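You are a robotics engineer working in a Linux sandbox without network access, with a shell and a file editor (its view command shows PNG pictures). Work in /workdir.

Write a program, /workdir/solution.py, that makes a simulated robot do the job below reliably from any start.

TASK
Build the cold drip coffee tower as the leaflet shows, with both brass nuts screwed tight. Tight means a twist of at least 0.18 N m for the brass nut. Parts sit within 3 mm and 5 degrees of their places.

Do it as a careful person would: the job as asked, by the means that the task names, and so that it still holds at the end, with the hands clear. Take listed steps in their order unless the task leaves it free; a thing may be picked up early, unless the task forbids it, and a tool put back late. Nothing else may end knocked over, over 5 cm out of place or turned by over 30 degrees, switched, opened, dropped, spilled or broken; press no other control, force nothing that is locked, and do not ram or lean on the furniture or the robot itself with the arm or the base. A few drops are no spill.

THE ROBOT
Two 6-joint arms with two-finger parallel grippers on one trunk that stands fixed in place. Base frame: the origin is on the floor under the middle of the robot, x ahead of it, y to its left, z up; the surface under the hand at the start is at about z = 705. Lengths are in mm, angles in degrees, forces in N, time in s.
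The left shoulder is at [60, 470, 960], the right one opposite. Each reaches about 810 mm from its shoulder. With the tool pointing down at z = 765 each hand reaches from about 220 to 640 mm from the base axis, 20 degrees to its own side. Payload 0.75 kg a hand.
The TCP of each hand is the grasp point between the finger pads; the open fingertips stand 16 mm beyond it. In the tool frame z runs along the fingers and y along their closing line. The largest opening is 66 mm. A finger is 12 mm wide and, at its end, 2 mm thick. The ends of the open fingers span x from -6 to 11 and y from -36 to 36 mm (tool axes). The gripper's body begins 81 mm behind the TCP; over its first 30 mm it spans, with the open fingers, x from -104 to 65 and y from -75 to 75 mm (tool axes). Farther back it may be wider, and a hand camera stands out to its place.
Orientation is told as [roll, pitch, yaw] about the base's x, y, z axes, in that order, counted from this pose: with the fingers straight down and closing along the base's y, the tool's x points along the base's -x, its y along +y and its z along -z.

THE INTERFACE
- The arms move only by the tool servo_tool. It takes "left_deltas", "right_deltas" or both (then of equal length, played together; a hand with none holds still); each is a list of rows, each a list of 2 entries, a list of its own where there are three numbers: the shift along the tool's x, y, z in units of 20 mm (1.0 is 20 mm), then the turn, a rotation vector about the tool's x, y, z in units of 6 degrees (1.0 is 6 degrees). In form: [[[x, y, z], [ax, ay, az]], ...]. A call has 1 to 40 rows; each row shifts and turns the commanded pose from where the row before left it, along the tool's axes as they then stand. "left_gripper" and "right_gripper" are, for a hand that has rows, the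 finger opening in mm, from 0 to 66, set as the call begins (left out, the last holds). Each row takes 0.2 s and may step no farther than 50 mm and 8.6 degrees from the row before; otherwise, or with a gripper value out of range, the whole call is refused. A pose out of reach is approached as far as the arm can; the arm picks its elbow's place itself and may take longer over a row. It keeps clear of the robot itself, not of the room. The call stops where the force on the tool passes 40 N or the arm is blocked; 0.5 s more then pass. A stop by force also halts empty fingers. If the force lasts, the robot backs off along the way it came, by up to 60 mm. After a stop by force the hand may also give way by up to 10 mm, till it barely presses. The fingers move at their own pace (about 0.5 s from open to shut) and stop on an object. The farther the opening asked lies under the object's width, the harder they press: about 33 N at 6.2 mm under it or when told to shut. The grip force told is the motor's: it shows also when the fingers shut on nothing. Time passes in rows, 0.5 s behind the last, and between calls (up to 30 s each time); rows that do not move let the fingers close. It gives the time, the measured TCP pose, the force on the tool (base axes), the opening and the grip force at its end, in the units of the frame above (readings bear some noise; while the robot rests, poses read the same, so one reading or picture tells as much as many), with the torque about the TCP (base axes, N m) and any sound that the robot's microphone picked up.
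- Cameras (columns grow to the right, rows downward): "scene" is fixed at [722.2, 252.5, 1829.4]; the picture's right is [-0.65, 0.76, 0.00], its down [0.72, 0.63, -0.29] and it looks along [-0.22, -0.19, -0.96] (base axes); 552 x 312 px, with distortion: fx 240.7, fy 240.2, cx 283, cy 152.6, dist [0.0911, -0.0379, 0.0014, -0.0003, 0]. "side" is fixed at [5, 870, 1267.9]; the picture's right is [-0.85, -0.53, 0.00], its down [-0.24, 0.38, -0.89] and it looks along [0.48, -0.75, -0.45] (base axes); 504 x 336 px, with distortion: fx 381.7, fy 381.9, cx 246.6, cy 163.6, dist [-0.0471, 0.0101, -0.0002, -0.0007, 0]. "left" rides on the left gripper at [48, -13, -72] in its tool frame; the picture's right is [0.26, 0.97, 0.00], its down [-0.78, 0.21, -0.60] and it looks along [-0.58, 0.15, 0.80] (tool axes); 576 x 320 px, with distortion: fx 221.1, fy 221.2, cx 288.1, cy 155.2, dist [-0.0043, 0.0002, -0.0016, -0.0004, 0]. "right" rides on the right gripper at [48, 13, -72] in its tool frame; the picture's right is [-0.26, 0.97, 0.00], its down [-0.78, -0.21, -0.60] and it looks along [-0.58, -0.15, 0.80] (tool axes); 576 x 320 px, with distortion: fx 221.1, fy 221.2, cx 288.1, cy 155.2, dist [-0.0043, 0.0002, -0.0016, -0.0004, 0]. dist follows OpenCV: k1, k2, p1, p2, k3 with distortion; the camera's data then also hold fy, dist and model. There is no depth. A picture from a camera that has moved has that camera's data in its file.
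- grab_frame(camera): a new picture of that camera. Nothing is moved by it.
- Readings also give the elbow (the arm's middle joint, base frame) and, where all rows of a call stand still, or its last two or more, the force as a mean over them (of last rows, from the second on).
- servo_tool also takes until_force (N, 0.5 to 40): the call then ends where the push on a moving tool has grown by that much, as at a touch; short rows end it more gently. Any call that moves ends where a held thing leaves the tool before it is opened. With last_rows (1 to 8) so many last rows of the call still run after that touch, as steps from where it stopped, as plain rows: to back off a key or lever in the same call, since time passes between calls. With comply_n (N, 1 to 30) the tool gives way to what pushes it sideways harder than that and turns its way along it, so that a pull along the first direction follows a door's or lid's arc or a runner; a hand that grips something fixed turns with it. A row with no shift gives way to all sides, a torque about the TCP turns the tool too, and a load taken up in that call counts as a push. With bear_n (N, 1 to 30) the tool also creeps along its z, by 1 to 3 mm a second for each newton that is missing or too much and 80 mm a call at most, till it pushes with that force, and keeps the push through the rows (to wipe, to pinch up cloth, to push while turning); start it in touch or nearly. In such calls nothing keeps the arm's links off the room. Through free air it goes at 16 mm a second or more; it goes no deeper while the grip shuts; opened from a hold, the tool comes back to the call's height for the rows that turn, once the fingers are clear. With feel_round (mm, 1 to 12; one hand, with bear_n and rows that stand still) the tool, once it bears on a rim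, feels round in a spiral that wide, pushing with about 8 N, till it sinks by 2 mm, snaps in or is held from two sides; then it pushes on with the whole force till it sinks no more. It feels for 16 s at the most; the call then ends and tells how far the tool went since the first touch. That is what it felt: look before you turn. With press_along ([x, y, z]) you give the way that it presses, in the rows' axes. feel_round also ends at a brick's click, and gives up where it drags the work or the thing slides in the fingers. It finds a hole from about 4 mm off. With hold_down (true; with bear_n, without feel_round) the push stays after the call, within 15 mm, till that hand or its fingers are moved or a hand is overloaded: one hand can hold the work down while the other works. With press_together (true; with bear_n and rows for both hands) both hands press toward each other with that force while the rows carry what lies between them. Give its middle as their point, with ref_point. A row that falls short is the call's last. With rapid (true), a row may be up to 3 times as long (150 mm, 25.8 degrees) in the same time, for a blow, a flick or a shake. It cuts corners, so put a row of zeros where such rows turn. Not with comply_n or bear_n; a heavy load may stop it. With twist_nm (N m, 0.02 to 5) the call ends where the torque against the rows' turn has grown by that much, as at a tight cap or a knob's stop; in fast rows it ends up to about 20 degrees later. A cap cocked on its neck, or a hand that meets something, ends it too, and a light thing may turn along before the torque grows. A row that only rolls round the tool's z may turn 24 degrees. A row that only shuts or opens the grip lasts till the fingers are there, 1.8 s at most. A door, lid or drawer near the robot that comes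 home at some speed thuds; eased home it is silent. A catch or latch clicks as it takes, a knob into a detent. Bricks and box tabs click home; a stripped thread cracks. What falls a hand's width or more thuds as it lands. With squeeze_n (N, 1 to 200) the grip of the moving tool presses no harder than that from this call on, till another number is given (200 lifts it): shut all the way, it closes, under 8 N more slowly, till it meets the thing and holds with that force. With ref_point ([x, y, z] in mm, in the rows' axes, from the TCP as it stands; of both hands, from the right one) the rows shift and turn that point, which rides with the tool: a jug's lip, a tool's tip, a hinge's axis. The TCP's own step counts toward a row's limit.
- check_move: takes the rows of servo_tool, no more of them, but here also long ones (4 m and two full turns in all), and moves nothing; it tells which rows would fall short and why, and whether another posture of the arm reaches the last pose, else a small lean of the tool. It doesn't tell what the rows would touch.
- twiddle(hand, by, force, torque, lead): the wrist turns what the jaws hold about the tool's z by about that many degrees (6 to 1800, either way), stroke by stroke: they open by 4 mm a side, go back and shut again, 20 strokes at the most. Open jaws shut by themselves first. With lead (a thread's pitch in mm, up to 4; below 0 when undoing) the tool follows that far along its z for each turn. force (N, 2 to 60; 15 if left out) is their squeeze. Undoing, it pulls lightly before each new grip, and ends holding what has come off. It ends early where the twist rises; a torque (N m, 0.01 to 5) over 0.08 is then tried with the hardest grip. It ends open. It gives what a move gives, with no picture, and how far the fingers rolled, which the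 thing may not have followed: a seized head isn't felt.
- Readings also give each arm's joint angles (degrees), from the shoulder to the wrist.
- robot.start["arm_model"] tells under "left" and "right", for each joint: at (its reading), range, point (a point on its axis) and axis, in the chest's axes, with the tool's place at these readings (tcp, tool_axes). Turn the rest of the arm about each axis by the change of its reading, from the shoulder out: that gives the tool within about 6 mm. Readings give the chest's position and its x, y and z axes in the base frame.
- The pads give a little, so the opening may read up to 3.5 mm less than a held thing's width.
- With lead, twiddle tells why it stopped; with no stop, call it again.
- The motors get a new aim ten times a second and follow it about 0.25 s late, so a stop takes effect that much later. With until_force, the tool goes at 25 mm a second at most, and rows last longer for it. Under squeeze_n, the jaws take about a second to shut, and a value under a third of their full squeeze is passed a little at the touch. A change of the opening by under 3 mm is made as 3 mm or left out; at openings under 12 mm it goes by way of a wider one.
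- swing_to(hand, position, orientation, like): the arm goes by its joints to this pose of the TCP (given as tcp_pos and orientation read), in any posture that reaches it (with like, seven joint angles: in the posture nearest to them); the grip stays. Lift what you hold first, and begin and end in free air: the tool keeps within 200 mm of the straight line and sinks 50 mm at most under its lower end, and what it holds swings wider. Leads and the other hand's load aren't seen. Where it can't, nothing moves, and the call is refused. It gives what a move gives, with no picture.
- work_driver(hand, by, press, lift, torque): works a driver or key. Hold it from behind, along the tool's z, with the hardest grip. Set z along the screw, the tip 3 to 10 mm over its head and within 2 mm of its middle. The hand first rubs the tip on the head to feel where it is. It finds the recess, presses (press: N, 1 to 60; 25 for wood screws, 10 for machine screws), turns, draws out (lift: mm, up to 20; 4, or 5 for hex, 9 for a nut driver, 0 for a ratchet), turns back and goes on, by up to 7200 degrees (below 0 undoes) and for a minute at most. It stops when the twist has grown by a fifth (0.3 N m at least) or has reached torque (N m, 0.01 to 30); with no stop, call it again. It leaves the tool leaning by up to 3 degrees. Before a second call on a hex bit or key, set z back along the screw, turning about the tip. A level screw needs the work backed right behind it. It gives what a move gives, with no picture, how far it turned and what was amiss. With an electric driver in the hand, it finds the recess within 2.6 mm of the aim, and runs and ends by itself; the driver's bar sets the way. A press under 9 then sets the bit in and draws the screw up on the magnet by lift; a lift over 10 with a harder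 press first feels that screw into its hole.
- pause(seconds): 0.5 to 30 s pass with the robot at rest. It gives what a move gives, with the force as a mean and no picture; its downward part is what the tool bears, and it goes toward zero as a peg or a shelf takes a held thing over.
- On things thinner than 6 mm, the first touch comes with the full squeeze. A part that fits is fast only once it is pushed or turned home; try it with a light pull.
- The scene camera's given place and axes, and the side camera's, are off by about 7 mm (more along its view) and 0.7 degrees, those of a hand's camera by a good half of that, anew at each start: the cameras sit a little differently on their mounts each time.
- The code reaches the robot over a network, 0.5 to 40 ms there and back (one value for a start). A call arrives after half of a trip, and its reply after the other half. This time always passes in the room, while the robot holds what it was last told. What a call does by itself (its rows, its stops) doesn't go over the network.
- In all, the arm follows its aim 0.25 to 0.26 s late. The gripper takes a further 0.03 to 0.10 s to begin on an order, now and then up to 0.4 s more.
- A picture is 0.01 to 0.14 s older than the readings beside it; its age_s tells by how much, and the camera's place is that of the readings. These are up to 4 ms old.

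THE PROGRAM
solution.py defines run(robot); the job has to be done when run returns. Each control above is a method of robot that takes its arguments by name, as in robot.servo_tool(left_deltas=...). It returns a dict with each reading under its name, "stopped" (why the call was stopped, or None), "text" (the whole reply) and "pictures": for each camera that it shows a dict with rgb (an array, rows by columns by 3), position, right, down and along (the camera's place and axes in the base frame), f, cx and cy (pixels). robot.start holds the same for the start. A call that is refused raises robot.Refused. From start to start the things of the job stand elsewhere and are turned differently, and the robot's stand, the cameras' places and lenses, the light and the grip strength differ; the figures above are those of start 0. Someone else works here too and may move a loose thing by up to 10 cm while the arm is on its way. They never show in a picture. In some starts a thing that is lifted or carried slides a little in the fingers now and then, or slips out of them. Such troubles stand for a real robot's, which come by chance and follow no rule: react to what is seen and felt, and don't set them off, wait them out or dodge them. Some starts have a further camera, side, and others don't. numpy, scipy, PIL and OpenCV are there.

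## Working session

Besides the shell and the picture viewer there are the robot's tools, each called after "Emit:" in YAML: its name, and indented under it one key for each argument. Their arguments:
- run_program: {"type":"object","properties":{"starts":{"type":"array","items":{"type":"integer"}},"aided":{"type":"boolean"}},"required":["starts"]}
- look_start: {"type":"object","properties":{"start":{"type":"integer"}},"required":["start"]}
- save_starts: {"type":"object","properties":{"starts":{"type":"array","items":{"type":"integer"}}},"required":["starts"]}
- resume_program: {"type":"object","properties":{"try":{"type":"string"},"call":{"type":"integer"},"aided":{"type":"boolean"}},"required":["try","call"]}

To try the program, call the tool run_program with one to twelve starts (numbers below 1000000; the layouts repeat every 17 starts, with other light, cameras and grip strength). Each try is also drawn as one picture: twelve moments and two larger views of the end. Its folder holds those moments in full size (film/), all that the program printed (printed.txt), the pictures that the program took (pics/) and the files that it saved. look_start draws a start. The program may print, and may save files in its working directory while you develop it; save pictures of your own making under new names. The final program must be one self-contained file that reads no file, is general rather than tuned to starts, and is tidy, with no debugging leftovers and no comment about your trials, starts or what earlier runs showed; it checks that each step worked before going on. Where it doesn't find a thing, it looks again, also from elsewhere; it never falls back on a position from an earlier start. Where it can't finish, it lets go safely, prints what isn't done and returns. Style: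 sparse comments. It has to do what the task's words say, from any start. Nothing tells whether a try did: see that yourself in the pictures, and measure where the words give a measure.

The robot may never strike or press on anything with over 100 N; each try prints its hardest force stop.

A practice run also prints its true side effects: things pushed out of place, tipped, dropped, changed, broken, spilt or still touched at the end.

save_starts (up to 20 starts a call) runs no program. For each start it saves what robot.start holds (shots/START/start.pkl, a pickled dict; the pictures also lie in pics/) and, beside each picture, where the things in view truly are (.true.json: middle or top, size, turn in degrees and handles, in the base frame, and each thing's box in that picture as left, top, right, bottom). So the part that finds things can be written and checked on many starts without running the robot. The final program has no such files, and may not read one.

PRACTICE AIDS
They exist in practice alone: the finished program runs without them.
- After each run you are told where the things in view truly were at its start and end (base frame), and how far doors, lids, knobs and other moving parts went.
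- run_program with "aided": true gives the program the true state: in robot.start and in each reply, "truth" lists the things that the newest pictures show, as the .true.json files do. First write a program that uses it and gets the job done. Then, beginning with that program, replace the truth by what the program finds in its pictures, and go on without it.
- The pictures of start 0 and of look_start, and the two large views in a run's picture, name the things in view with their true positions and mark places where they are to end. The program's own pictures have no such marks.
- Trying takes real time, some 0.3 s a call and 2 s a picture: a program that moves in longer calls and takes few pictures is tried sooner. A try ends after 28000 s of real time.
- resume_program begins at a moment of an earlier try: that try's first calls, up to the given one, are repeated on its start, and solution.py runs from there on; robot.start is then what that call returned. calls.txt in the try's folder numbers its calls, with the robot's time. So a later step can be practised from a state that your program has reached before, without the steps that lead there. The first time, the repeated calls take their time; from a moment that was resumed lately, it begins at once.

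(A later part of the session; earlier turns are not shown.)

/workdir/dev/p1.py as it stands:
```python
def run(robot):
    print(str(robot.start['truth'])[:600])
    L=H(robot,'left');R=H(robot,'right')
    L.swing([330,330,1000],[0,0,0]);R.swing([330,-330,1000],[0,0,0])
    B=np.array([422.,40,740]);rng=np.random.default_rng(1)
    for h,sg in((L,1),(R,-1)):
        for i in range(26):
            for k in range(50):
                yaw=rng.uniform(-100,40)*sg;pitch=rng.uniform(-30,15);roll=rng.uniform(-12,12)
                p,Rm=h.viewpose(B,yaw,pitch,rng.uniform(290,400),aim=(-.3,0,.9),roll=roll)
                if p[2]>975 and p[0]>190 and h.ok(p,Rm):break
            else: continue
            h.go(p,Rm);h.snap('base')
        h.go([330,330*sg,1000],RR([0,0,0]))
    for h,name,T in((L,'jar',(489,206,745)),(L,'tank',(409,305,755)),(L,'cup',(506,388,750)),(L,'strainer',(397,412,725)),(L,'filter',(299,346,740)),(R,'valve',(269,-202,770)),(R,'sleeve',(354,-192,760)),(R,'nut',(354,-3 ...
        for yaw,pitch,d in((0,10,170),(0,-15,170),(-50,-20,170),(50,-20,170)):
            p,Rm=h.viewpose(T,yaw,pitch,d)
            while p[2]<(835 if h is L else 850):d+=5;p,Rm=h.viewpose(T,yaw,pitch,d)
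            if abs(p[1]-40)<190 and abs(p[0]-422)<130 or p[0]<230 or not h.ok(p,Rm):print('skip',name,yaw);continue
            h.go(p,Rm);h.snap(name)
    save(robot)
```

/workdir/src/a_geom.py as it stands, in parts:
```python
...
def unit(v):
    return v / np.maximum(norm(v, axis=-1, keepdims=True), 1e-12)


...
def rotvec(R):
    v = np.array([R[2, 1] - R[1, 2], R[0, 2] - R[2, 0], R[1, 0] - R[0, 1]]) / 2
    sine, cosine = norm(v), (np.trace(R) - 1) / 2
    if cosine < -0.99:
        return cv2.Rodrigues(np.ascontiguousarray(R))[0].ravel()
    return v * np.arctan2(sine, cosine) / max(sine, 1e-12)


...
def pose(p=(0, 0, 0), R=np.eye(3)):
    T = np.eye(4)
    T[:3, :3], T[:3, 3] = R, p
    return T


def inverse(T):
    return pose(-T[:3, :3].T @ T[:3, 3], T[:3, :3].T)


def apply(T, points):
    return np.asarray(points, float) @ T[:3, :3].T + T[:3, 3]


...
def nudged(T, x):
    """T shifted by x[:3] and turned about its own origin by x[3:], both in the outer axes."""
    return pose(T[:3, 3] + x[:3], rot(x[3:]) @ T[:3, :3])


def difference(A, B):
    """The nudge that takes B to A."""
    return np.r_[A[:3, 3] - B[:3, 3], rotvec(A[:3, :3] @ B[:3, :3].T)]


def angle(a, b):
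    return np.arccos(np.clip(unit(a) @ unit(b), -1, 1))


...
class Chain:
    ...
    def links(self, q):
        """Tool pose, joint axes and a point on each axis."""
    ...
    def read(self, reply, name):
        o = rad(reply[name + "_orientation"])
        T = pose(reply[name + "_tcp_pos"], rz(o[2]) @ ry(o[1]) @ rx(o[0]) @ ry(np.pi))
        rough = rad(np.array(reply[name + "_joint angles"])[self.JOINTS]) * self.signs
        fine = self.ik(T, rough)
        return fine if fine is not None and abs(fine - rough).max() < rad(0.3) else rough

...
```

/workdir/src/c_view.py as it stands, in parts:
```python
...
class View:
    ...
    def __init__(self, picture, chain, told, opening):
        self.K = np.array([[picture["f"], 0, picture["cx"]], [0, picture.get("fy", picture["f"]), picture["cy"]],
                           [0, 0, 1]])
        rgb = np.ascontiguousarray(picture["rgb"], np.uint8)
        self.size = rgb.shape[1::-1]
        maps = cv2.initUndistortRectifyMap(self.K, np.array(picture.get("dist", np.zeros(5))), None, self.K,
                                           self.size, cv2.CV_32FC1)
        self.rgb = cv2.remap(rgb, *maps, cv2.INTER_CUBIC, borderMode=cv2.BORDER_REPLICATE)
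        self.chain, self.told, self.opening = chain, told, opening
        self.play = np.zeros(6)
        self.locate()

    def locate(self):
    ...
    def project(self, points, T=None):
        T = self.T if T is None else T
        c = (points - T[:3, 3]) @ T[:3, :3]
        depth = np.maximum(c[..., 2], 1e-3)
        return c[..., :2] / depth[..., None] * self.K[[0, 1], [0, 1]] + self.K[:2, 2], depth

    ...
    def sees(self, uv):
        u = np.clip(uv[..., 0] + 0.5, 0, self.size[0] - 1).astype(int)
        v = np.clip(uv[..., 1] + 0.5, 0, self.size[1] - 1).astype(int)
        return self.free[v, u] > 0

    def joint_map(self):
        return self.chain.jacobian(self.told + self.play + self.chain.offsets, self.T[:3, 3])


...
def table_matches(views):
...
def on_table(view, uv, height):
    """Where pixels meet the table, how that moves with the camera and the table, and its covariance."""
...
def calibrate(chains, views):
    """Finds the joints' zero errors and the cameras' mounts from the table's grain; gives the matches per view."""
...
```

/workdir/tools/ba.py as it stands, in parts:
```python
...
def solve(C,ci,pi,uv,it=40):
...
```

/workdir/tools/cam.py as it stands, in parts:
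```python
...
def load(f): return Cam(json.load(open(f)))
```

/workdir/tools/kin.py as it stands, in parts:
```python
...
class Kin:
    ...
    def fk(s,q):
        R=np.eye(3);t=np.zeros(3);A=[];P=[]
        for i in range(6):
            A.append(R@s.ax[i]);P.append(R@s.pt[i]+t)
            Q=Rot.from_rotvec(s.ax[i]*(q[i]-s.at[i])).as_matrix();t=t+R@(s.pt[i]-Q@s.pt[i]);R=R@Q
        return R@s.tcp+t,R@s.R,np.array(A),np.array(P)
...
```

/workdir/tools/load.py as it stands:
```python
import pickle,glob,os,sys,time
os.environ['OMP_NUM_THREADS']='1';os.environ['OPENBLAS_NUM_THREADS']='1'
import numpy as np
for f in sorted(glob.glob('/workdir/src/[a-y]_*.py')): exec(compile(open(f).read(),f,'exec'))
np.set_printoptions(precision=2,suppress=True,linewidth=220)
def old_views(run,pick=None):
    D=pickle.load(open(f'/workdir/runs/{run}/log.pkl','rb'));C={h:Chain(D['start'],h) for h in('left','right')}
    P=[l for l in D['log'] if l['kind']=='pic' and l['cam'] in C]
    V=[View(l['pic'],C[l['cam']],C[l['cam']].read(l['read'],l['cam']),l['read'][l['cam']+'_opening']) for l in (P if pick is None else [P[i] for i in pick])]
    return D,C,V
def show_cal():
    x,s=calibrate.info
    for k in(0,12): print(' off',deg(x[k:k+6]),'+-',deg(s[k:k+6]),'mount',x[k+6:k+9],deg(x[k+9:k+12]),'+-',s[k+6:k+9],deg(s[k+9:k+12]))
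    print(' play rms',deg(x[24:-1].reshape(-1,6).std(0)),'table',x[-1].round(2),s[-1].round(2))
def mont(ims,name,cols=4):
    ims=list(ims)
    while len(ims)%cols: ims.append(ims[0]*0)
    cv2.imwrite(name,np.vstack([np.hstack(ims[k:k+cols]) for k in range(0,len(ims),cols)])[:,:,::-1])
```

```bash
cd /workdir && cat > src/b_shapes.py <<'E'


# ---------------------------------------------------------------- shapes

class Shape:
    """A rigid thing of upright tubes (r_in, r_out, z0, z1[, x]) and plates (dx, dy, z0, z1, holes as (x, r))."""

    def __init__(self, tubes=(), plates=(), wires=()):
        self.tubes = np.array([(*t, 0)[:5] for t in tubes], float).reshape(-1, 5)
        self.plates = plates
        rings = [(r, z, t[4]) for t in self.tubes for r in t[:2] for z in t[2:4] if r > 0]
        lines = list(wires)
        for dx, dy, z0, z1, holes in plates:
            rings += [(r, z, x) for x, r in holes for z in (z0, z1)]
            corners = itertools.product((-dx, dx), (-dy, dy), (z0, z1))
            lines += [(a, b) for a, b in itertools.combinations(corners, 2) if np.count_nonzero(np.subtract(a, b)) == 1]
        self.rings = [ring for ring in rings if rings.count(ring) == 1]
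        pieces = []
        for r, z, x in self.rings:
            a = np.linspace(0, 2 * np.pi, int(max(24, r * 5)), endpoint=False)
            out = np.c_[np.cos(a), np.sin(a), 0 * a]
            pieces.append(np.c_[r * out + [x, 0, z], np.cross(EZ, out) * r * a[1]])
        pieces += [self.line(a, b) for a, b in lines]
        self.fixed = np.vstack(pieces)
        low, high = self.fixed[:, :3].min(0), self.fixed[:, :3].max(0)
        self.middle, self.height, self.radius = (low + high) / 2, high[2], norm(high - low) / 2

    @staticmethod
    def line(a, b):
        n = int(norm(np.subtract(b, a)) / 1.2) + 1
        step = np.subtract(b, a) / n
        return np.c_[a + step * (np.arange(n)[:, None] + 0.5), np.tile(step, (n, 1))]

    def edges(self, eye):
        """Points on the edges and outlines seen from the eye, each with the step to its neighbour."""
        pieces = [self.fixed]
        for _, r, z0, z1, x in self.tubes:
            away = np.hypot(eye[0] - x, eye[1])
            if away > r * 1.02:
                for a in np.arctan2(eye[1], eye[0] - x) + np.array([1, -1]) * np.arccos(r / away):
                    u, v = x + r * np.cos(a), r * np.sin(a)
                    pieces.append(self.line((u, v, z0), (u, v, z1)))
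        both = np.vstack(pieces)
        return both[:, :3], both[:, 3:]

    def blocks(self, points, eye, skin=0.25):
        """Which of the straight ways from the points to the eye pass through the thing."""
        d = eye - points
        d = np.where(abs(d) < 1e-6, 1e-6, d)
        hit = np.zeros(len(points), bool)
        for r0, r1, z0, z1, x in self.tubes:
            t = np.clip((np.array([[z0 + skin], [z1 - skin]]) - points[:, 2]) / d[:, 2], 0, 1)
            p, a = points[:, :2] - [x, 0], (d[:, :2] ** 2).sum(1)
            b, c = (p * d[:, :2]).sum(1), (p * p).sum(1)
            nearest = np.clip(-b / a, t.min(0), t.max(0))
            hit |= ((t[0] != t[1]) & ((a * nearest + 2 * b) * nearest + c < (r1 - skin) ** 2)
                    & (((a * t + 2 * b) * t + c).max(0) > (r0 + skin) ** 2))
        for dx, dy, z0, z1, holes in self.plates:
            box = np.array([[[skin - dx, skin - dy, z0 + skin]], [[dx - skin, dy - skin, z1 - skin]]])
            t = (box - points) / d
            t = np.clip([t.min(0).max(1), t.max(0).min(1)], 0, 1)
            inside = t[0] < t[1]
            ends = points[:, :2] + t[:, :, None] * d[:, :2]
            for x, r in holes:
                inside &= norm(ends - [x, 0], axis=2).max(0) > r + skin
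            hit |= inside
        return hit


class Body:
    """A shape at a pose."""

    def __init__(self, kind, T):
        self.kind, self.shape, self.T = kind, SHAPES[kind], T
        self.score = 0.0

    @property
    def middle(self):
        return apply(self.T, self.shape.middle)

    @property
    def tilt(self):
        return angle(self.T[:3, 2], EZ)

    def blocks(self, points, eye):
        d = eye - points
        t = np.clip(((self.middle - points) * d).sum(1) / (d * d).sum(1), 0, 1)
        near = norm(points + t[:, None] * d - self.middle, axis=1) < self.shape.radius
        if near.any():
            back = inverse(self.T)
            near[near] = self.shape.blocks(apply(back, points[near]), apply(back, eye))
        return near


ROD = 75.0
SHAPES = {
    "base": Shape([t + (x,) for x in (-ROD, ROD) for t in ((0, 7, 20, 103), (0, 4.5, 103, 223))],
                  [(100, 60, 0, 16, []), (100, 60, 16, 20, [(0, 30)])]),
    "jar": Shape([(0, 28.5, 0, 3), (26, 28.5, 3, 62)]),
    "strainer": Shape([(0, 25, 0, 2), (22, 25, 2, 10), (22, 29, 10, 17)]),
    "shelf": Shape(plates=[(95, 27, 0, 10, [(0, 17.5), (-ROD, 5.5), (ROD, 5.5)])]),
    "cup": Shape([(4, 16, 0, 12), (4, 27, 12, 15), (24.5, 27, 15, 64)]),
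    "filter": Shape([(0, 23, 0, 4), (0, 4, 4, 66)]),
    "spreader": Shape([(5.5, 23.5, 0, 7), (5.5, 27, 7, 15)]),
    "sleeve": Shape([(5.5, 9, 0, 84)]),
    "nut": Shape([(4, 9, 0, 6), (4, 14.5, 6, 16)]),
    "tank": Shape([(4, 16, 0, 12), (4, 28.5, 12, 15), (26, 28.5, 15, 74)]),
    "valve": Shape([(0, 3, 0, 75), (0, 7, 75, 100)]),
    "lid": Shape([(8.5, 25, 0, 7), (8.5, 28.5, 7, 15)]),
    "board": Shape(plates=[(122.5, 170, 0, 9, [])]),
}


def finger_pieces(opening):
    tip = [(x, y, 16) for x in (-2, 8) for y in (0, 2.5)]
    mid = [(x, y, -33) for x in (-19, 18) for y in (6, 22)]
    bump = [(x, y, z) for x, z in ((17, -33), (26, -42), (26, -52), (-24, -52), (-19, -33)) for y in (6, 26)]
    root = [(x, y, z) for x in (-24, 19) for y in (6, 26) for z in (-52, -81)]
    return [(np.array(p, float) + [0, opening / 2, 0]) * [1, side, 1] for side in (1, -1) for p in (tip + mid, bump, root)]
E
cat > src/d_fit.py <<'E'


# ---------------------------------------------------------------- fitting shapes to picture edges

SWAY = rad([0.15, 0.15, 0.15, 0.2, 0.2, 0.4])
DICE = np.random.default_rng(0)


def freedom(body, shift, turn, axes=np.eye(3), pivot=None):
    """How a body may be off (mm and degrees, one sigma), as twists about its origin."""
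    lever = body.T[:3, 3] - (body.middle if pivot is None else pivot)
    turns = axes * rad(turn)
    modes = np.block([[axes * shift, np.cross(turns.T, lever).T], [np.zeros((3, 3)), turns]])
    return modes[:, norm(modes, axis=0) > 0]


def outline(body, view, T, blockers, gap=3.0):
    """The body's visible edge points: places, pixels, normals and how they move per millimetre."""
    points, steps = body.shape.edges(apply(inverse(body.T), T[:3, 3]))
    points, steps = apply(body.T, points), steps @ body.T[:3, :3].T
    uv, depth = view.project(points, T)
    along = view.project(points + steps * 0.1, T)[0] - uv
    keep = view.sees(uv) & (depth > 15)
    keep &= np.diff(np.cumsum(keep * np.minimum(10 * norm(along, axis=1), gap)) // gap, prepend=0) > 0
    for other in blockers:
        keep[keep] = ~other.blocks(points[keep], T[:3, 3])
    uv, normal = uv[keep], unit(along[keep])[:, ::-1] * [1, -1]
    slope = np.c_[normal * view.K[[0, 1], [0, 1]], -((uv - view.K[:2, 2]) * normal).sum(1)] / depth[keep, None]
    return points[keep], uv, normal, slope @ T[:3, :3].T


def crossings(view, uv, normal, reach):
    """The strongest picture edges along each normal: offsets in pixels and strengths from 0 to 1."""
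    offsets = np.arange(-reach - 1.5, reach + 1.6, 0.5)
    across = normal[:, ::-1] * [1, -1]
    at = uv[:, None, None] + offsets[:, None] * normal[:, None, None] + \
        np.array([-1.5, 0, 1.5])[:, None, None] * across[:, None, None]
    strip = cv2.remap(view.smooth, at.reshape(len(uv), -1, 2).astype(np.float32), None, cv2.INTER_CUBIC,
                      borderMode=cv2.BORDER_REPLICATE).reshape(len(uv), 3, -1, 3)
    change = strip[:, :, 3:] - strip[:, :, :-3]
    g = norm(change.mean(1), axis=2) / 1.5
    askew = norm(change[:, 0] - change[:, 2], axis=2) / 3
    a, b, c = g[:, :-2], g[:, 1:-1], g[:, 2:]
    place = offsets[2:-3] + 0.25 + 0.25 * (a - c) / np.minimum(a - 2 * b + c, -1e-6)
    strength = b * b / (b * b + view.grain ** 2 + 3 * askew[:, 1:-1] ** 2)
    strength *= (b > a) & (b >= c) & view.sees(at[:, 1, 2:-3])
    top = np.argsort(-strength, axis=1)[:, :2 + int(reach // 3)]
    return np.take_along_axis(place, top, 1), np.take_along_axis(strength, top, 1)


def snap(d, places, strengths, width):
    pull = strengths * np.exp(-0.5 * ((places - d[..., None]) / width) ** 2)
    return pull.max(-1), places[np.arange(len(places)), pull.argmax(-1)]


def settle(J, places, strengths, x0, starts, widths):
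    """Moves each start to the nearest good agreement of edges and prior; gives the best and its covariance."""
    x, eye = starts, np.eye(J.shape[1])
    for width in widths:
        pull, target = snap(x @ J.T, places, strengths, width)
        weighted = (pull ** 2 / (pull + 0.15) / (1.5 * width) ** 2)[:, None, :] * J.T
        H = weighted @ J + eye
        x = np.linalg.solve(H, weighted @ target[:, :, None] - x0[:, None])[:, :, 0]
    best = np.argmax(snap(x @ J.T, places, strengths, widths[-1])[0].sum(1) - 0.7 * ((x + x0) ** 2).sum(1))
    return x[best], np.linalg.inv(H[best])


def promising(J, places, strengths, x0, reach, keep=14):
    """Draws poses from the prior and keeps those that lie on most edges."""
    steps = np.arange(-reach - 2, reach + 3, dtype=np.float32)
    table = snap(np.tile(steps[:, None], len(J)), places, strengths, 2.0)[0]
    table[[0, -1]] = table.mean()
    x = DICE.normal(size=(2400, J.shape[1])) * DICE.uniform(0.3, 1.3, (2400, 1))
    x[0] = 0
    for spread in (0.2, 0):
        index = np.clip(x @ J.T + reach + 2.5, 0, len(steps) - 1).astype(int)
        merit = table[index, np.arange(len(J))].sum(1) - 0.7 * ((x + x0) ** 2).sum(1)
        x = x[np.argsort(-merit)[:60]]
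        if spread:
            x = np.vstack([x] + [x + DICE.normal(size=x.shape) * spread for _ in range(15)])
    return x[:keep]


def fit(free, views, others=(), reach=10, fixed=(), gap=3.0):
    """Fits bodies, given as (body, freedom), to the views; all but the fixed views may sway a little.

    Each body gets its score (the share of its edges found), the number of edge points seen and its covariance.
    """
    bodies, origins = [b for b, _ in free], [b.T for b, _ in free]
    ends = np.cumsum([0] + [m.shape[1] for _, m in free] + [6 * (v not in fixed) for v in views])
    x, cameras = np.zeros(ends[-1]), [v.T for v in views]
    blockers = bodies + [b for b in others if b not in bodies]
    for body in bodies:
        body.score, body.seen, body.spread = 0.0, 0, np.eye(6) * 1e4
    for stage, span in enumerate((reach, 4, 3)):
        found = []
        for (i, (body, modes)), (j, view) in itertools.product(enumerate(free), enumerate(views)):
            points, uv, normal, slope = outline(body, view, cameras[j], blockers, gap * (1.5 if span > 4 else 1))
            if len(uv) > 3:
                J, k = np.zeros((len(uv), len(x))), len(free) + j
                J[:, ends[i]:ends[i + 1]] = np.c_[slope, np.cross(points - body.T[:3, 3], slope)] @ modes
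                if view not in fixed:
                    J[:, ends[k]:ends[k + 1]] = -np.c_[slope, np.cross(points - cameras[j][:3, 3], slope)] \
                        @ view.joint_map() * SWAY
                found.append((J, *crossings(view, uv, normal, span), np.full(len(uv), i)))
        if not found:
            return
        J, places, strengths, owner = map(np.concatenate, zip(*found))
        if span > 4:
            n, few = ends[len(free)], slice(None, None, len(J) // 500 + 1)
            part = J[few, :n], places[few], strengths[few], x[:n]
            x[:n] += settle(*part, promising(*part, span), (2.5, 2, 1.5, 1.2))[0]
        else:
            step, cover = settle(J, places, strengths, x, np.zeros((1, len(x))),
                                 (1.6, 1.3, 1, 0.8) if stage < 2 else (0.9, 0.7, 0.6))
            x += step
            pull = snap(J @ step, places, strengths, 0.9)[0]
            for i, (body, modes) in enumerate(free):
                own = slice(ends[i], ends[i + 1])
                body.seen = int((owner == i).sum())
                body.score = pull[owner == i].sum() / (body.seen + 5)
                body.spread = modes @ cover[own, own] @ modes.T
        for i, (body, modes) in enumerate(free):
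            body.T = nudged(origins[i], modes @ x[ends[i]:ends[i + 1]])
        for j, view in enumerate(views):
            if view not in fixed:
                k = len(free) + j
                cameras[j] = nudged(view.T, view.joint_map() @ (SWAY * x[ends[k]:ends[k + 1]]))
    fit.cameras = cameras  # DEV
E
python - <<'E'
s=open('/workdir/src/c_view.py').read()
s=s.replace("""        self.chain, self.told, self.opening""","""        self.smooth = cv2.GaussianBlur(self.rgb.astype(np.float32), (0, 0), 0.5)
        self.grain = 3 + 1.2 * np.median(norm(self.smooth[::4, 2:] - self.smooth[::4, :-2], axis=2)) / 2
        self.chain, self.told, self.opening""")
open('/workdir/src/c_view.py','w').write(s)
E
cat >> tools/load.py <<'E'
def draw(view,bodies,T=None,scale=4,crop=None,others=(),pad=14,size=None,gamma=1,dots=True):
    T=view.T if T is None else T
    U=[outline(b,view,T,list(bodies)+list(others),2.)[1] for b in bodies];A=np.vstack(U)
    if crop is None or len(A)==0: l,t,r,b=0,0,*view.size
    if crop is True and len(A):
        c=(A.min(0)+A.max(0))/2;h=(A.max(0)-A.min(0)).max()/2+pad;l,t=c-h;r,b=c+h
    elif crop is not None and crop is not True: l,t,r,b=crop
    if size: scale=size/(r-l)
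    M=np.array([[scale,0,-l*scale],[0,scale,-t*scale]])
    src=view.rgb if gamma==1 else (255*(view.rgb/255.)**gamma).astype(np.uint8)
    im=cv2.warpAffine(src,M,(size,size) if size else (int((r-l)*scale),int((b-t)*scale)),flags=cv2.INTER_CUBIC)
    if dots:
      for k,u in enumerate(U):
        for p in (u-[l,t])*scale: cv2.circle(im,(int(p[0]*8),int(p[1]*8)),8,[(255,0,255),(0,255,0),(0,0,255),(255,0,0),(0,255,255)][k%5],-1,cv2.LINE_AA,3)
    return im
def run4():
    D,C,V=old_views('004_start13');cal=pickle.load(open('/workdir/runs/004_start13/cal.pkl','rb'))
    for c,(o,m) in zip(C.values(),cal[-2:]): c.offsets,c.mount=o,m
    for v,p in zip(V,cal): v.play=p;v.locate()
    return D,C,V
KIND={'amber jar':'jar','jar strainer':'strainer','grounds cup':'cup','stemmed filter':'filter','drip spreader':'spreader','water tank':'tank','needle valve':'valve','tank lid':'lid','tower shelf':'shelf','brass sleeve':'sleeve','brass nut':'nut','drip tower base':'base','glassware board':'board','tower parts board':'board'}
def true_body(t):
    k=KIND[t['name']];return Body(k,pose([t['centre'][0],t['centre'][1],t['centre'][2]-t['size'][2]/2 if k!='board' else 705],rz(rad(t['yaw']))))
E
cat > /tmp/t.py <<'E'
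exec(open('/workdir/tools/load.py').read())
D,C,V=run4()
B=[true_body(t) for t in D['start']['truth']]
ims=[]
for b in B:
    vs=sorted([v for v in V if v.sees(v.project(b.middle[None])[0])[0]],key=lambda v:norm(v.T[:3,3]-b.middle))[:8]
    T0=b.T;t=time.time();fit([(b,freedom(b,(3,3,1),(1,1,1)))],vs,B);print(b.kind,len(vs),difference(b.T,T0)*[1,1,1,57,57,57],round(b.score,2),b.seen,round(time.time()-t,2))
    ims+=[draw(v,[b],T,crop=True,size=380,others=B) for v,T in list(zip(vs,fit.cameras))[:2]]
mont(ims[:24],'v/a.png',6)
E
python /tmp/t.py
```

```text
jar 8 [ 2.69  0.78 -1.93 -0.49 -0.23 -0.  ] 0.64 1096 0.09
strainer 8 [-0.11  2.54 -0.04  0.02  0.05 -0.  ] 0.75 1262 0.08
cup 8 [ 3.22  3.14 -1.5   0.15 -1.21 -0.01] 0.62 1306 0.09
filter 8 [ 0.25  0.78 -2.38  0.   -0.15 -0.  ] 0.83 808 0.06
spreader 8 [-0.25 -0.82  0.29  1.61 -0.87  0.01] 0.51 745 0.07
tank 8 [ 3.38  0.72 -1.42 -0.2  -1.14 -0.  ] 0.75 1437 0.09
valve 8 [ 5.    1.01 -0.27 -0.36 -0.06 -0.  ] 0.46 609 0.06
lid 8 [ 2.52  1.3  -0.4  -0.15 -0.6  -0.  ] 0.38 701 0.07
shelf 8 [ 5.89  4.46 -2.77  0.2   0.34  0.24] 0.78 1139 0.08
sleeve 8 [ 5.37  2.14 -0.54  0.27 -0.26  0.  ] 0.55 460 0.05
shelf 8 [ 5.5   3.62 -2.97  0.59  0.22  0.52] 0.8 1271 0.08
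sleeve 8 [ 5.55  2.87 -1.08  0.11 -0.26 -0.  ] 0.59 495 0.06
nut 8 [ 3.97  1.85 -1.1  -0.19  0.03 -0.  ] 0.36 416 0.05
nut 8 [ 4.18  3.   -2.25  0.61  0.78 -0.  ] 0.66 354 0.05
board 8 [ 5.28  2.24 -3.81  0.44  0.02  0.37] 0.72 1333 0.09
base 8 [3.51 2.86 0.24 0.06 0.08 0.45] 0.68 4002 0.16
```

View /workdir/v/a.png

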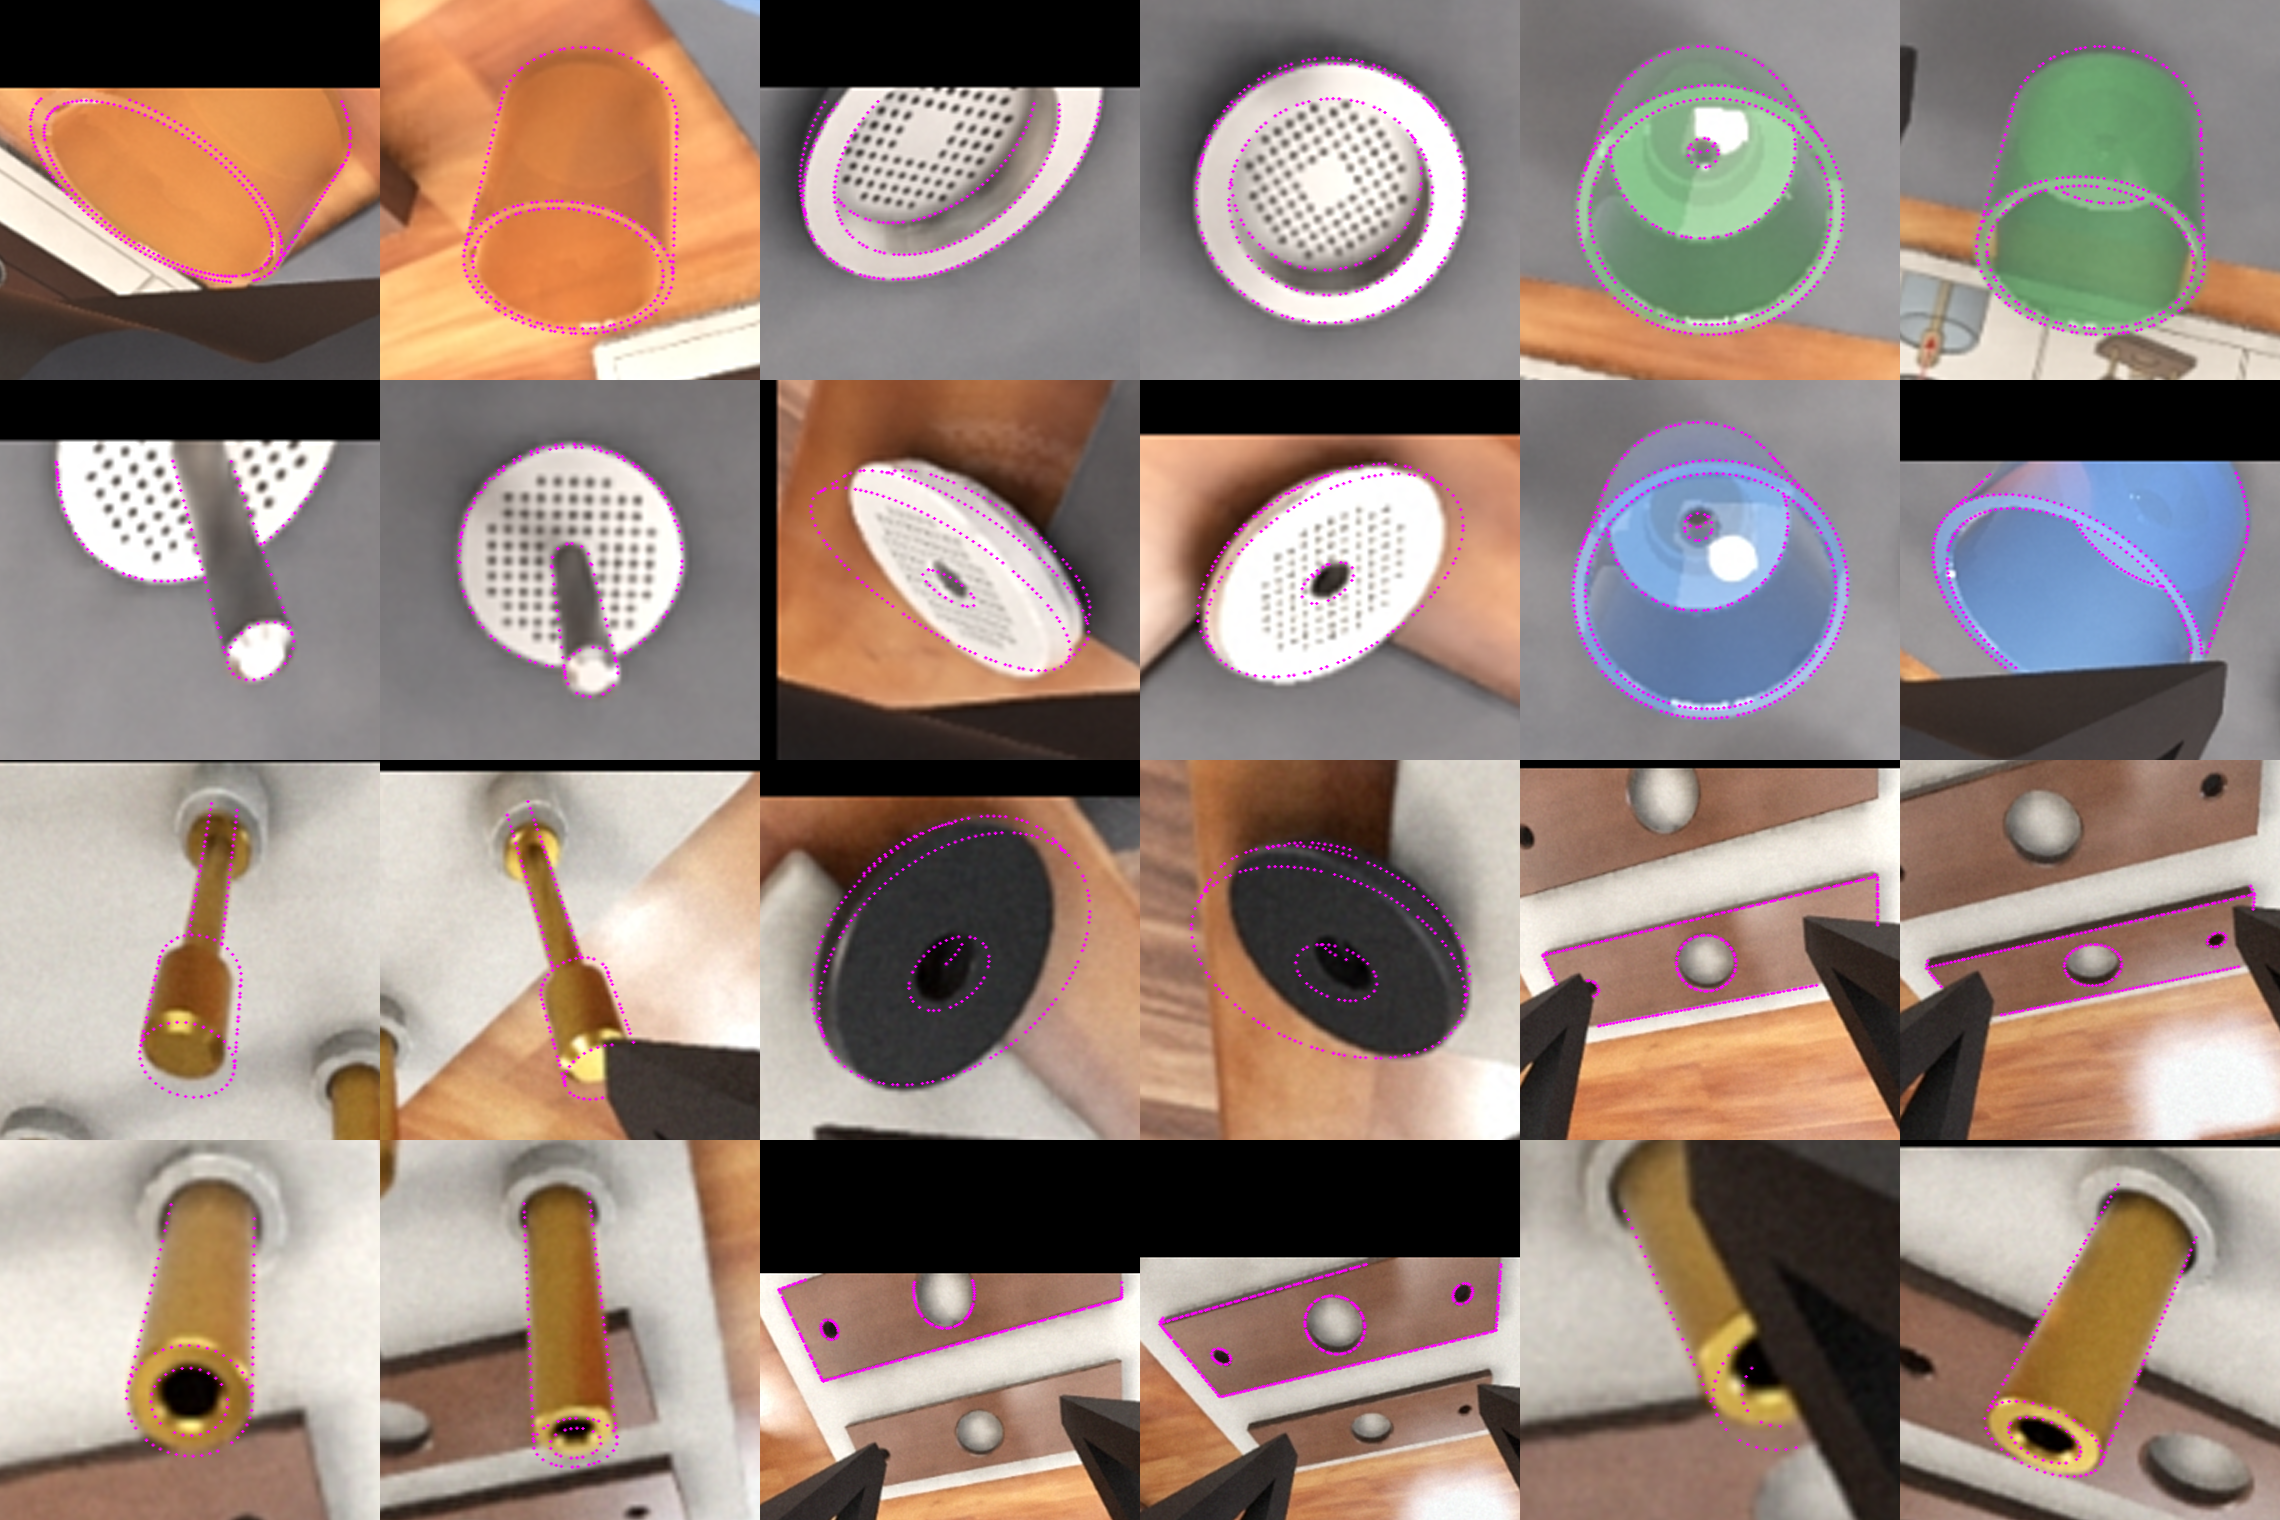

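```bash
cd /workdir && cat > /tmp/t.py <<'E'
exec(open('/workdir/tools/load.py').read())
from scipy.optimize import least_squares
D,C,V=run4();BA=pickle.load(open('runs/004_start13/ba.pkl','rb'))
good=np.bincount(BA['ci'],BA['e']<1,len(V))>60
TB=[pose(p,R) for p,R in zip(BA['p'],BA['R'])]
def simil(A,B):
    a,b=A.mean(0),B.mean(0);u,s,v=np.linalg.svd((B-b).T@(A-a));R=u@np.diag([1,1,np.linalg.det(u@v)])@v;k=s.sum()/((A-a)**2).sum();return k,R,b-k*R@a
k,R,t=simil(BA['p'][good],np.array([v.T[:3,3] for v in V])[good]);print(k)
for v,T in zip(V,TB): v.T=pose(k*R@T[:3,3]+t,R@T[:3,:3])
G=[v for v,g in zip(V,good) if g]
for it in range(2):
  B=[true_body(t) for t in D['start']['truth']];A=[];Bt=[]
  for b,tt in zip(B,D['start']['truth']):
    if tt['tilt'] or b.kind=='board':continue
    vs=sorted([v for v in G if v.sees(v.project(b.middle[None])[0])[0]],key=lambda v:norm(v.T[:3,3]-b.middle))[:25]
    m=b.middle;fit([(b,freedom(b,(3,3,3),(.3,.3,1)))],vs,B,fixed=vs);A.append(b.middle);Bt.append(m);print(b.kind,b.middle-m,round(b.score,2))
  k,R,t=simil(np.array(A),np.array(Bt));print(k,deg(rotvec(R)))
  for v in V: v.T=pose(k*R@v.T[:3,3]+t,R@v.T[:3,:3])
pickle.dump(([v.T for v in V],good),open('runs/004_start13/true.pkl','wb'))
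for h,c in C.items():
    vs=[v for v in G if v.chain is c];base=(c.upper,c.fore,c.shoulder.copy())
    def res(x,mode):
        o=[];c.upper=base[0]+('l' in mode)*x[12];c.fore=base[1]+('l' in mode)*x[13];c.shoulder=base[2]+('s' in mode)*x[14:17]
        for v in vs:
            q=v.told+rad(x[:6]);T,A,Pt=c.links(q);com=[(Pt[1]+Pt[2])/2,(Pt[2]+Pt[4])/2,(Pt[5]+T[:3,3])/2];m=[.8,.9,1.1]
            g=np.array([0]+[sum(m[k]*np.cross(com[k]-Pt[j],[0,0,-9.81])@A[j]/1000 for k in range(3) if k>=(0,0,1,2,2,2)[j]) for j in range(1,6)])
            T=c.fk(q+('g' in mode)*rad(x[17:23])*g)@nudged(c.told_mount,np.r_[x[6:9],rad(x[9:12])])
            if 'r' in mode: T=pose(c.shoulder,rot(rad(np.r_[x[23:25],0])))@pose(-c.shoulder)@T
            o.append(difference(v.T,T)*[1,1,1,250,250,250])
        return np.r_[np.ravel(o),x*.1]
    for mode in('','g','l','s','r','gl','gs','gr','glsr'):
        s=least_squares(res,np.zeros(25),args=(mode,),loss='soft_l1');r=s.fun[:-25].reshape(-1,6);x=s.x
        print(h,mode,'cost %.0f'%s.cost,'rms',r.std(0),'off',x[:6],'m',x[6:12],'l',x[12:14],'s',x[14:17],'g',x[18:22],'r',x[23:])
E
python /tmp/t.py
```

```text
1.0138103135268468
jar [ 2.35  3.35 -0.97] 0.63
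strainer [0.22 2.95 0.67] 0.66
cup [0.89 3.3  0.16] 0.57
filter [ 0.28  1.27 -1.43] 0.75
tank [ 1.38  3.65 -0.59] 0.62
valve [6.05 1.86 1.41] 0.47
shelf [ 7.22  3.37 -4.68] 0.83
sleeve [ 5.73  3.11 -2.45] 0.67
shelf [ 7.87  1.97 -5.77] 0.78
sleeve [ 6.62  1.27 -4.56] 0.66
nut [ 7.14  2.65 -3.66] 0.62
base [4.24 3.   2.88] 0.63
0.9988595123441185 [-0.32 -0.43 -0.54]
jar [ 0.11 -0.31 -0.04] 0.62
strainer [ 0.06 -0.23 -0.05] 0.66
cup [ 0.14 -0.67  0.33] 0.57
filter [-0.56 -0.78 -2.52] 0.75
tank [-0.07  0.99 -0.91] 0.61
valve [-0.29  3.24 -1.24] 0.49
shelf [ 0.47 -0.24 -0.6 ] 0.82
sleeve [-0.32  1.18 -0.74] 0.66
shelf [ 1.26 -0.97 -2.4 ] 0.77
sleeve [-0.51 -0.49 -1.72] 0.64
nut [-0.2   0.73 -0.41] 0.63
base [-0.04  0.43  4.45] 0.62
1.0003412972561019 [-0.03  0.41  0.02]
left  cost 72 rms [0.84 1.13 0.7  0.6  0.79 1.31] off [ 0.64 -0.4   0.07 -1.71  0.59 -0.71] m [-1.95 -0.99  2.01  0.25 -0.21  0.57] l [0. 0.] s [0. 0. 0.] g [0. 0. 0. 0.] r [0. 0.]
left g cost 69 rms [0.87 1.15 0.61 0.6  0.73 1.28] off [ 0.63 -0.42  0.33 -1.71  0.62 -0.67] m [-1.81 -0.93  2.22  0.24 -0.17  0.53] l [-0.  0.] s [ 0. -0. -0.] g [ 0.   -0.08 -0.23  0.54] r [0. 0.]
left l cost 71 rms [0.83 1.12 0.71 0.6  0.79 1.3 ] off [ 0.64 -0.35  0.02 -1.71  0.58 -0.75] m [-2.07 -1.04  1.42  0.25 -0.21  0.61] l [-0.51 -0.05] s [0. 0. 0.] g [0. 0. 0. 0.] r [0. 0.]
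left s cost 70 rms [0.84 1.1  0.76 0.59 0.8  1.26] off [ 0.52 -0.43  0.23 -1.72  0.47 -0.8 ] m [-1.71 -1.15  2.38  0.23 -0.24  0.56] l [0. 0.] s [1.14 0.48 0.89] g [0. 0. 0. 0.] r [0. 0.]
left r cost 69 rms [0.84 1.09 0.62 0.6  0.78 1.31] off [ 0.59 -0.43  0.05 -1.6   0.6  -0.75] m [-1.94 -1.02  1.92  0.2  -0.26  0.55] l [-0.  0.] s [ 0. -0.  0.] g [0. 0. 0. 0.] r [-0.06  0.16]
left gl cost 68 rms [0.84 1.12 0.58 0.61 0.74 1.26] off [ 0.64 -0.18  0.27 -1.71  0.6  -0.73] m [-2.01 -1.03  1.15  0.23 -0.16  0.6 ] l [-0.86 -0.49] s [ 0. -0. -0.] g [-0.   -0.11 -0.3   0.54] r [0. 0.]
left gs cost 67 rms [0.84 1.15 0.61 0.57 0.74 1.24] off [ 0.48 -0.44  0.61 -1.73  0.49 -0.82] m [-1.61 -1.19  2.73  0.21 -0.22  0.54] l [-0. -0.] s [1.3  0.91 1.22] g [ 0.01 -0.12 -0.15  0.55] r [0. 0.]
left gr cost 67 rms [0.87 1.11 0.59 0.6  0.75 1.26] off [ 0.59 -0.5   0.15 -1.61  0.6  -0.72] m [-1.82 -0.98  2.03  0.19 -0.22  0.52] l [-0.  0.] s [0. 0. 0.] g [ 0.01 -0.03 -0.3   0.46] r [-0.03  0.17]
left glsr cost 63 rms [0.84 1.   0.58 0.59 0.79 1.18] off [ 0.39 -0.45  0.7  -1.66  0.38 -1.  ] m [-1.67 -1.47  0.83  0.18 -0.26  0.61] l [-2.64 -0.31] s [2.51 0.66 2.6 ] g [ 0.02 -0.16 -0.25  0.66] r [0.01 0.15]
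right  cost 128 rms [1.25 2.13 2.72 1.91 2.02 1.37] off [ 2.33 -0.84  1.09 -3.84 -3.1   2.27] m [ 3.32  2.54 -3.26  0.03  0.22  0.91] l [0. 0.] s [0. 0. 0.] g [0. 0. 0. 0.] r [0. 0.]
right g cost 124 rms [1.24 2.1  2.77 2.02 1.98 1.45] off [ 2.35 -1.56  1.76 -3.94 -2.94  2.3 ] m [ 3.09  2.58 -1.92 -0.04  0.09  0.86] l [-0. -0.] s [-0. -0.  0.] g [ 0.07 -0.17  0.83  0.93] r [0. 0.]
right l cost 106 rms [1.45 1.48 2.72 1.92 1.99 1.37] off [ 2.33  0.3   0.02 -3.85 -3.21  2.3 ] m [  1.19   2.03 -10.15   0.04   0.26   0.87] l [-4.33 -3.18] s [0. 0. 0.] g [0. 0. 0. 0.] r [0. 0.]
right s cost 91 rms [1.03 1.1  2.77 1.86 2.01 1.35] off [ 1.52  0.16  0.06 -3.86 -3.19  1.12] m [ 1.01  0.1  -3.64 -0.15  0.32  1.29] l [ 0. -0.] s [-11.43  -0.37   2.28] g [0. 0. 0. 0.] r [0. 0.]
right r cost 126 rms [1.3  2.13 2.66 1.92 1.97 1.37] off [ 2.28 -1.22  1.03 -3.73 -3.06  2.21] m [ 3.45  2.5  -3.67 -0.02  0.13  0.91] l [ 0. -0.] s [-0.  0. -0.] g [0. 0. 0. 0.] r [-0.48  0.14]
right gl cost 102 rms [1.29 1.37 2.84 1.85 2.   1.39] off [ 2.34  1.21  0.91 -3.87 -3.14  2.31] m [ 1.17  2.   -9.56  0.02  0.18  0.88] l [-2.84 -5.05] s [0. 0. 0.] g [-0.07 -0.25  0.27 -0.04] r [0. 0.]
right gs cost 89 rms [1.04 1.11 2.74 1.78 1.91 1.38] off [ 1.51  0.34 -0.29 -3.92 -3.31  1.11] m [ 0.99  0.07 -2.26 -0.21  0.21  1.3 ] l [-0.  0.] s [-11.83  -0.56   4.18] g [-0.01  0.07  0.47  0.74] r [0. 0.]
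right gr cost 123 rms [1.25 2.02 2.74 2.04 1.99 1.42] off [ 2.28 -1.47  2.24 -3.74 -2.94  2.2 ] m [ 2.94  2.39 -1.53 -0.12  0.14  0.89] l [0. 0.] s [-0. -0.  0.] g [ 0.08 -0.27  0.98  0.92] r [ 0.08 -0.35]
right glsr cost 86 rms [1.01 1.07 2.75 1.77 1.91 1.36] off [ 1.48  0.26  0.05 -3.77 -3.19  1.12] m [ 1.47  0.27 -5.96 -0.21  0.15  1.25] l [-0.67 -2.5 ] s [-9.72  1.78  1.77] g [-0.05 -0.05  0.04  0.31] r [-0.61  0.25]
```

```bash
cd /workdir && cat > /tmp/t.py <<'E'
exec(open('/workdir/tools/load.py').read())
D,C,V=run4()
V=V[0:52:2]+V[52:]
M=table_matches(V);table_matches=lambda v:M
pickle.dump(M,open('/tmp/M.pkl','wb'))
def cost():
    z=TABLE+calibrate.info[0][-1];o=[]
    for i,j,a,b in M:
        A,B=on_table(V[i],a,z),on_table(V[j],b,z);w=np.linalg.inv(np.linalg.cholesky(A[3]+B[3]));o.append(norm((w@(A[0]-B[0])[:,:,None])[:,:,0],axis=1))
    o=np.concatenate(o);return np.median(o).round(4),(o<2).mean().round(3),((calibrate.info[0][24:-1].reshape(-1,6)/PLAY)**2).sum().round(0)
def check():
    B=[true_body(t) for t in D['start']['truth']];o=[]
    for b,tt in zip(B,D['start']['truth']):
        if tt['tilt'] or b.kind not in('tank','strainer','shelf','cup'):continue
        vs=sorted([v for v in V if v.sees(v.project(b.middle[None])[0])[0]],key=lambda v:norm(v.T[:3,3]-b.middle))[:12]
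        m=b.middle;fit([(b,freedom(b,(3,3,3),(.3,.3,1)))],vs,B);o.append(b.middle-m)
    print('  ',*o)
K0=V[0].K.copy()
for fs,dx,dy in((1,0,0),(.99,0,0),(1.01,0,0),(1,1,0),(1,-1,0),(1,0,1),(1,0,-1)):
    for v in V: v.K=K0.copy();v.K[[0,1],[0,1]]*=fs;v.K[0,2]+=dx;v.K[1,2]+=dy
    calibrate(list(C.values()),V);print(fs,dx,dy,cost());show_cal();check()
E
python /tmp/t.py
```

```text
1 0 0 (np.float64(0.8436), np.float64(0.795), np.float64(131.0))
 off [ 1.22  0.19 -0.18 -1.69  0.53 -0.11] +- [0.09 0.12 0.13 0.07 0.07 0.41] mount [-1.9  -1.68 -1.22] [ 0.38 -0.16  0.04] +- [0.4  0.47 0.63] [0.06 0.05 0.39]
 off [ 2.12 -0.23  0.35 -3.71 -3.1   2.4 ] +- [0.08 0.16 0.19 0.09 0.11 0.41] mount [ 2.98 -1.23 -2.55] [-0.3   0.25  0.11] +- [0.51 0.59 0.88] [0.07 0.07 0.39]
 play rms [0.04 0.05 0.05 0.09 0.09 0.25] table -0.18 0.45
   [-0.36  3.64  0.42] [ 1.84  4.3  -1.32] [ 1.81  2.32 -1.56] [ 6.72  4.94 -3.55] [ 6.67  3.99 -3.9 ]
0.99 0 0 (np.float64(0.86), np.float64(0.789), np.float64(134.0))
 off [ 1.26  0.22 -0.08 -1.62  0.37 -0.14] +- [0.09 0.11 0.13 0.07 0.07 0.41] mount [-3.9  -1.43 -0.23] [ 0.36 -0.1   0.05] +- [0.41 0.46 0.63] [0.06 0.05 0.39]
 off [ 2.1  -0.24  0.36 -3.76 -3.2   2.39] +- [0.08 0.16 0.19 0.09 0.11 0.41] mount [ 1.16 -1.71 -0.5 ] [-0.3   0.27  0.11] +- [0.51 0.59 0.88] [0.08 0.07 0.39]
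 play rms [0.04 0.05 0.05 0.09 0.1  0.25] table -0.21 0.45
   [0.05 4.26 0.3 ] [ 2.45  4.87 -1.49] [ 2.51  3.48 -1.87] [ 7.88  4.37 -3.68] [ 7.26  3.82 -3.63]
1.01 0 0 (np.float64(0.8486), np.float64(0.798), np.float64(137.0))
 off [ 1.18  0.15 -0.28 -1.77  0.7  -0.09] +- [0.09 0.12 0.13 0.07 0.07 0.41] mount [ 0.17 -1.93 -2.13] [ 0.39 -0.24  0.04] +- [0.41 0.48 0.64] [0.06 0.05 0.39]
 off [ 2.15 -0.22  0.33 -3.65 -3.02  2.4 ] +- [0.08 0.16 0.19 0.09 0.11 0.41] mount [ 4.83 -0.72 -4.53] [-0.29  0.21  0.11] +- [0.51 0.6  0.89] [0.07 0.07 0.39]
 play rms [0.04 0.05 0.05 0.09 0.09 0.25] table -0.14 0.45
   [-0.95  3.07  0.49] [ 1.18  3.76 -1.08] [ 0.99  1.9  -1.4 ] [ 5.99  5.02 -3.98] [ 5.63  4.27 -3.4 ]
1 1 0 (np.float64(0.8513), np.float64(0.796), np.float64(135.0))
 off [ 1.23  0.24 -0.18 -1.68  0.52 -0.14] +- [0.09 0.12 0.13 0.07 0.07 0.41] mount [-1.87 -1.07 -1.67] [ 0.28 -0.13  0.03] +- [0.41 0.47 0.63] [0.06 0.05 0.39]
 off [ 2.14 -0.27  0.34 -3.7  -3.1   2.39] +- [0.08 0.16 0.19 0.09 0.11 0.41] mount [ 2.57 -0.53 -2.27] [-0.41  0.27  0.09] +- [0.51 0.59 0.88] [0.07 0.07 0.39]
 play rms [0.04 0.05 0.05 0.09 0.1  0.25] table -0.16 0.45
   [-0.49  3.88  0.73] [ 1.9   4.58 -1.02] [ 1.73  2.65 -1.53] [ 7.21  5.06 -4.32] [ 6.29  4.33 -3.55]
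1 -1 0 (np.float64(0.8513), np.float64(0.792), np.float64(131.0))
 off [ 1.21  0.14 -0.18 -1.7   0.54 -0.06] +- [0.09 0.12 0.13 0.07 0.07 0.41] mount [-1.87 -2.26 -0.92] [ 0.49 -0.2   0.06] +- [0.41 0.47 0.63] [0.06 0.05 0.39]
 off [ 2.09 -0.19  0.34 -3.7  -3.11  2.4 ] +- [0.08 0.16 0.19 0.09 0.12 0.41] mount [ 3.51 -1.84 -2.86] [-0.18  0.21  0.12] +- [0.51 0.6  0.9 ] [0.08 0.07 0.39]
 play rms [0.04 0.05 0.05 0.09 0.09 0.25] table -0.18 0.45
   [-0.33  3.41  0.2 ] [ 1.63  4.17 -1.31] [ 1.73  2.46 -1.5 ] [ 6.7   4.26 -3.25] [ 6.51  3.72 -3.36]
1 0 1 (np.float64(0.8478), np.float64(0.793), np.float64(128.0))
 off [ 1.21  0.2  -0.18 -1.66  0.52 -0.13] +- [0.09 0.12 0.13 0.07 0.07 0.41] mount [-1.94 -1.65 -1.86] [ 0.32 -0.36  0.04] +- [0.41 0.47 0.63] [0.06 0.05 0.39]
 off [ 2.15 -0.29  0.35 -3.74 -3.1   2.43] +- [0.08 0.16 0.19 0.09 0.11 0.41] mount [ 3.04 -1.16 -2.51] [-0.23  0.05  0.11] +- [0.51 0.59 0.88] [0.07 0.07 0.39]
 play rms [0.04 0.05 0.05 0.09 0.09 0.25] table -0.09 0.45
   [-0.32  3.75  0.71] [ 1.78  4.35 -0.8 ] [ 1.82  2.46 -1.27] [ 7.03  5.02 -3.51] [ 6.69  4.3  -3.58]
1 0 -1 (np.float64(0.8445), np.float64(0.796), np.float64(135.0))
 off [ 1.22  0.18 -0.19 -1.73  0.55 -0.09] +- [0.09 0.12 0.13 0.07 0.07 0.41] mount [-1.84 -1.7  -0.6 ] [0.44 0.04 0.05] +- [0.41 0.47 0.63] [0.06 0.05 0.39]
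 off [ 2.1  -0.17  0.34 -3.67 -3.11  2.37] +- [0.08 0.16 0.19 0.09 0.11 0.41] mount [ 2.93 -1.29 -2.61] [-0.37  0.44  0.11] +- [0.51 0.59 0.88] [0.07 0.07 0.39]
 play rms [0.04 0.05 0.05 0.09 0.1  0.25] table -0.27 0.45
   [-0.45  3.53  0.17] [ 1.71  4.21 -1.72] [ 1.73  2.24 -1.9 ] [ 6.59  4.74 -3.73] [ 6.46  3.85 -3.8 ]
```

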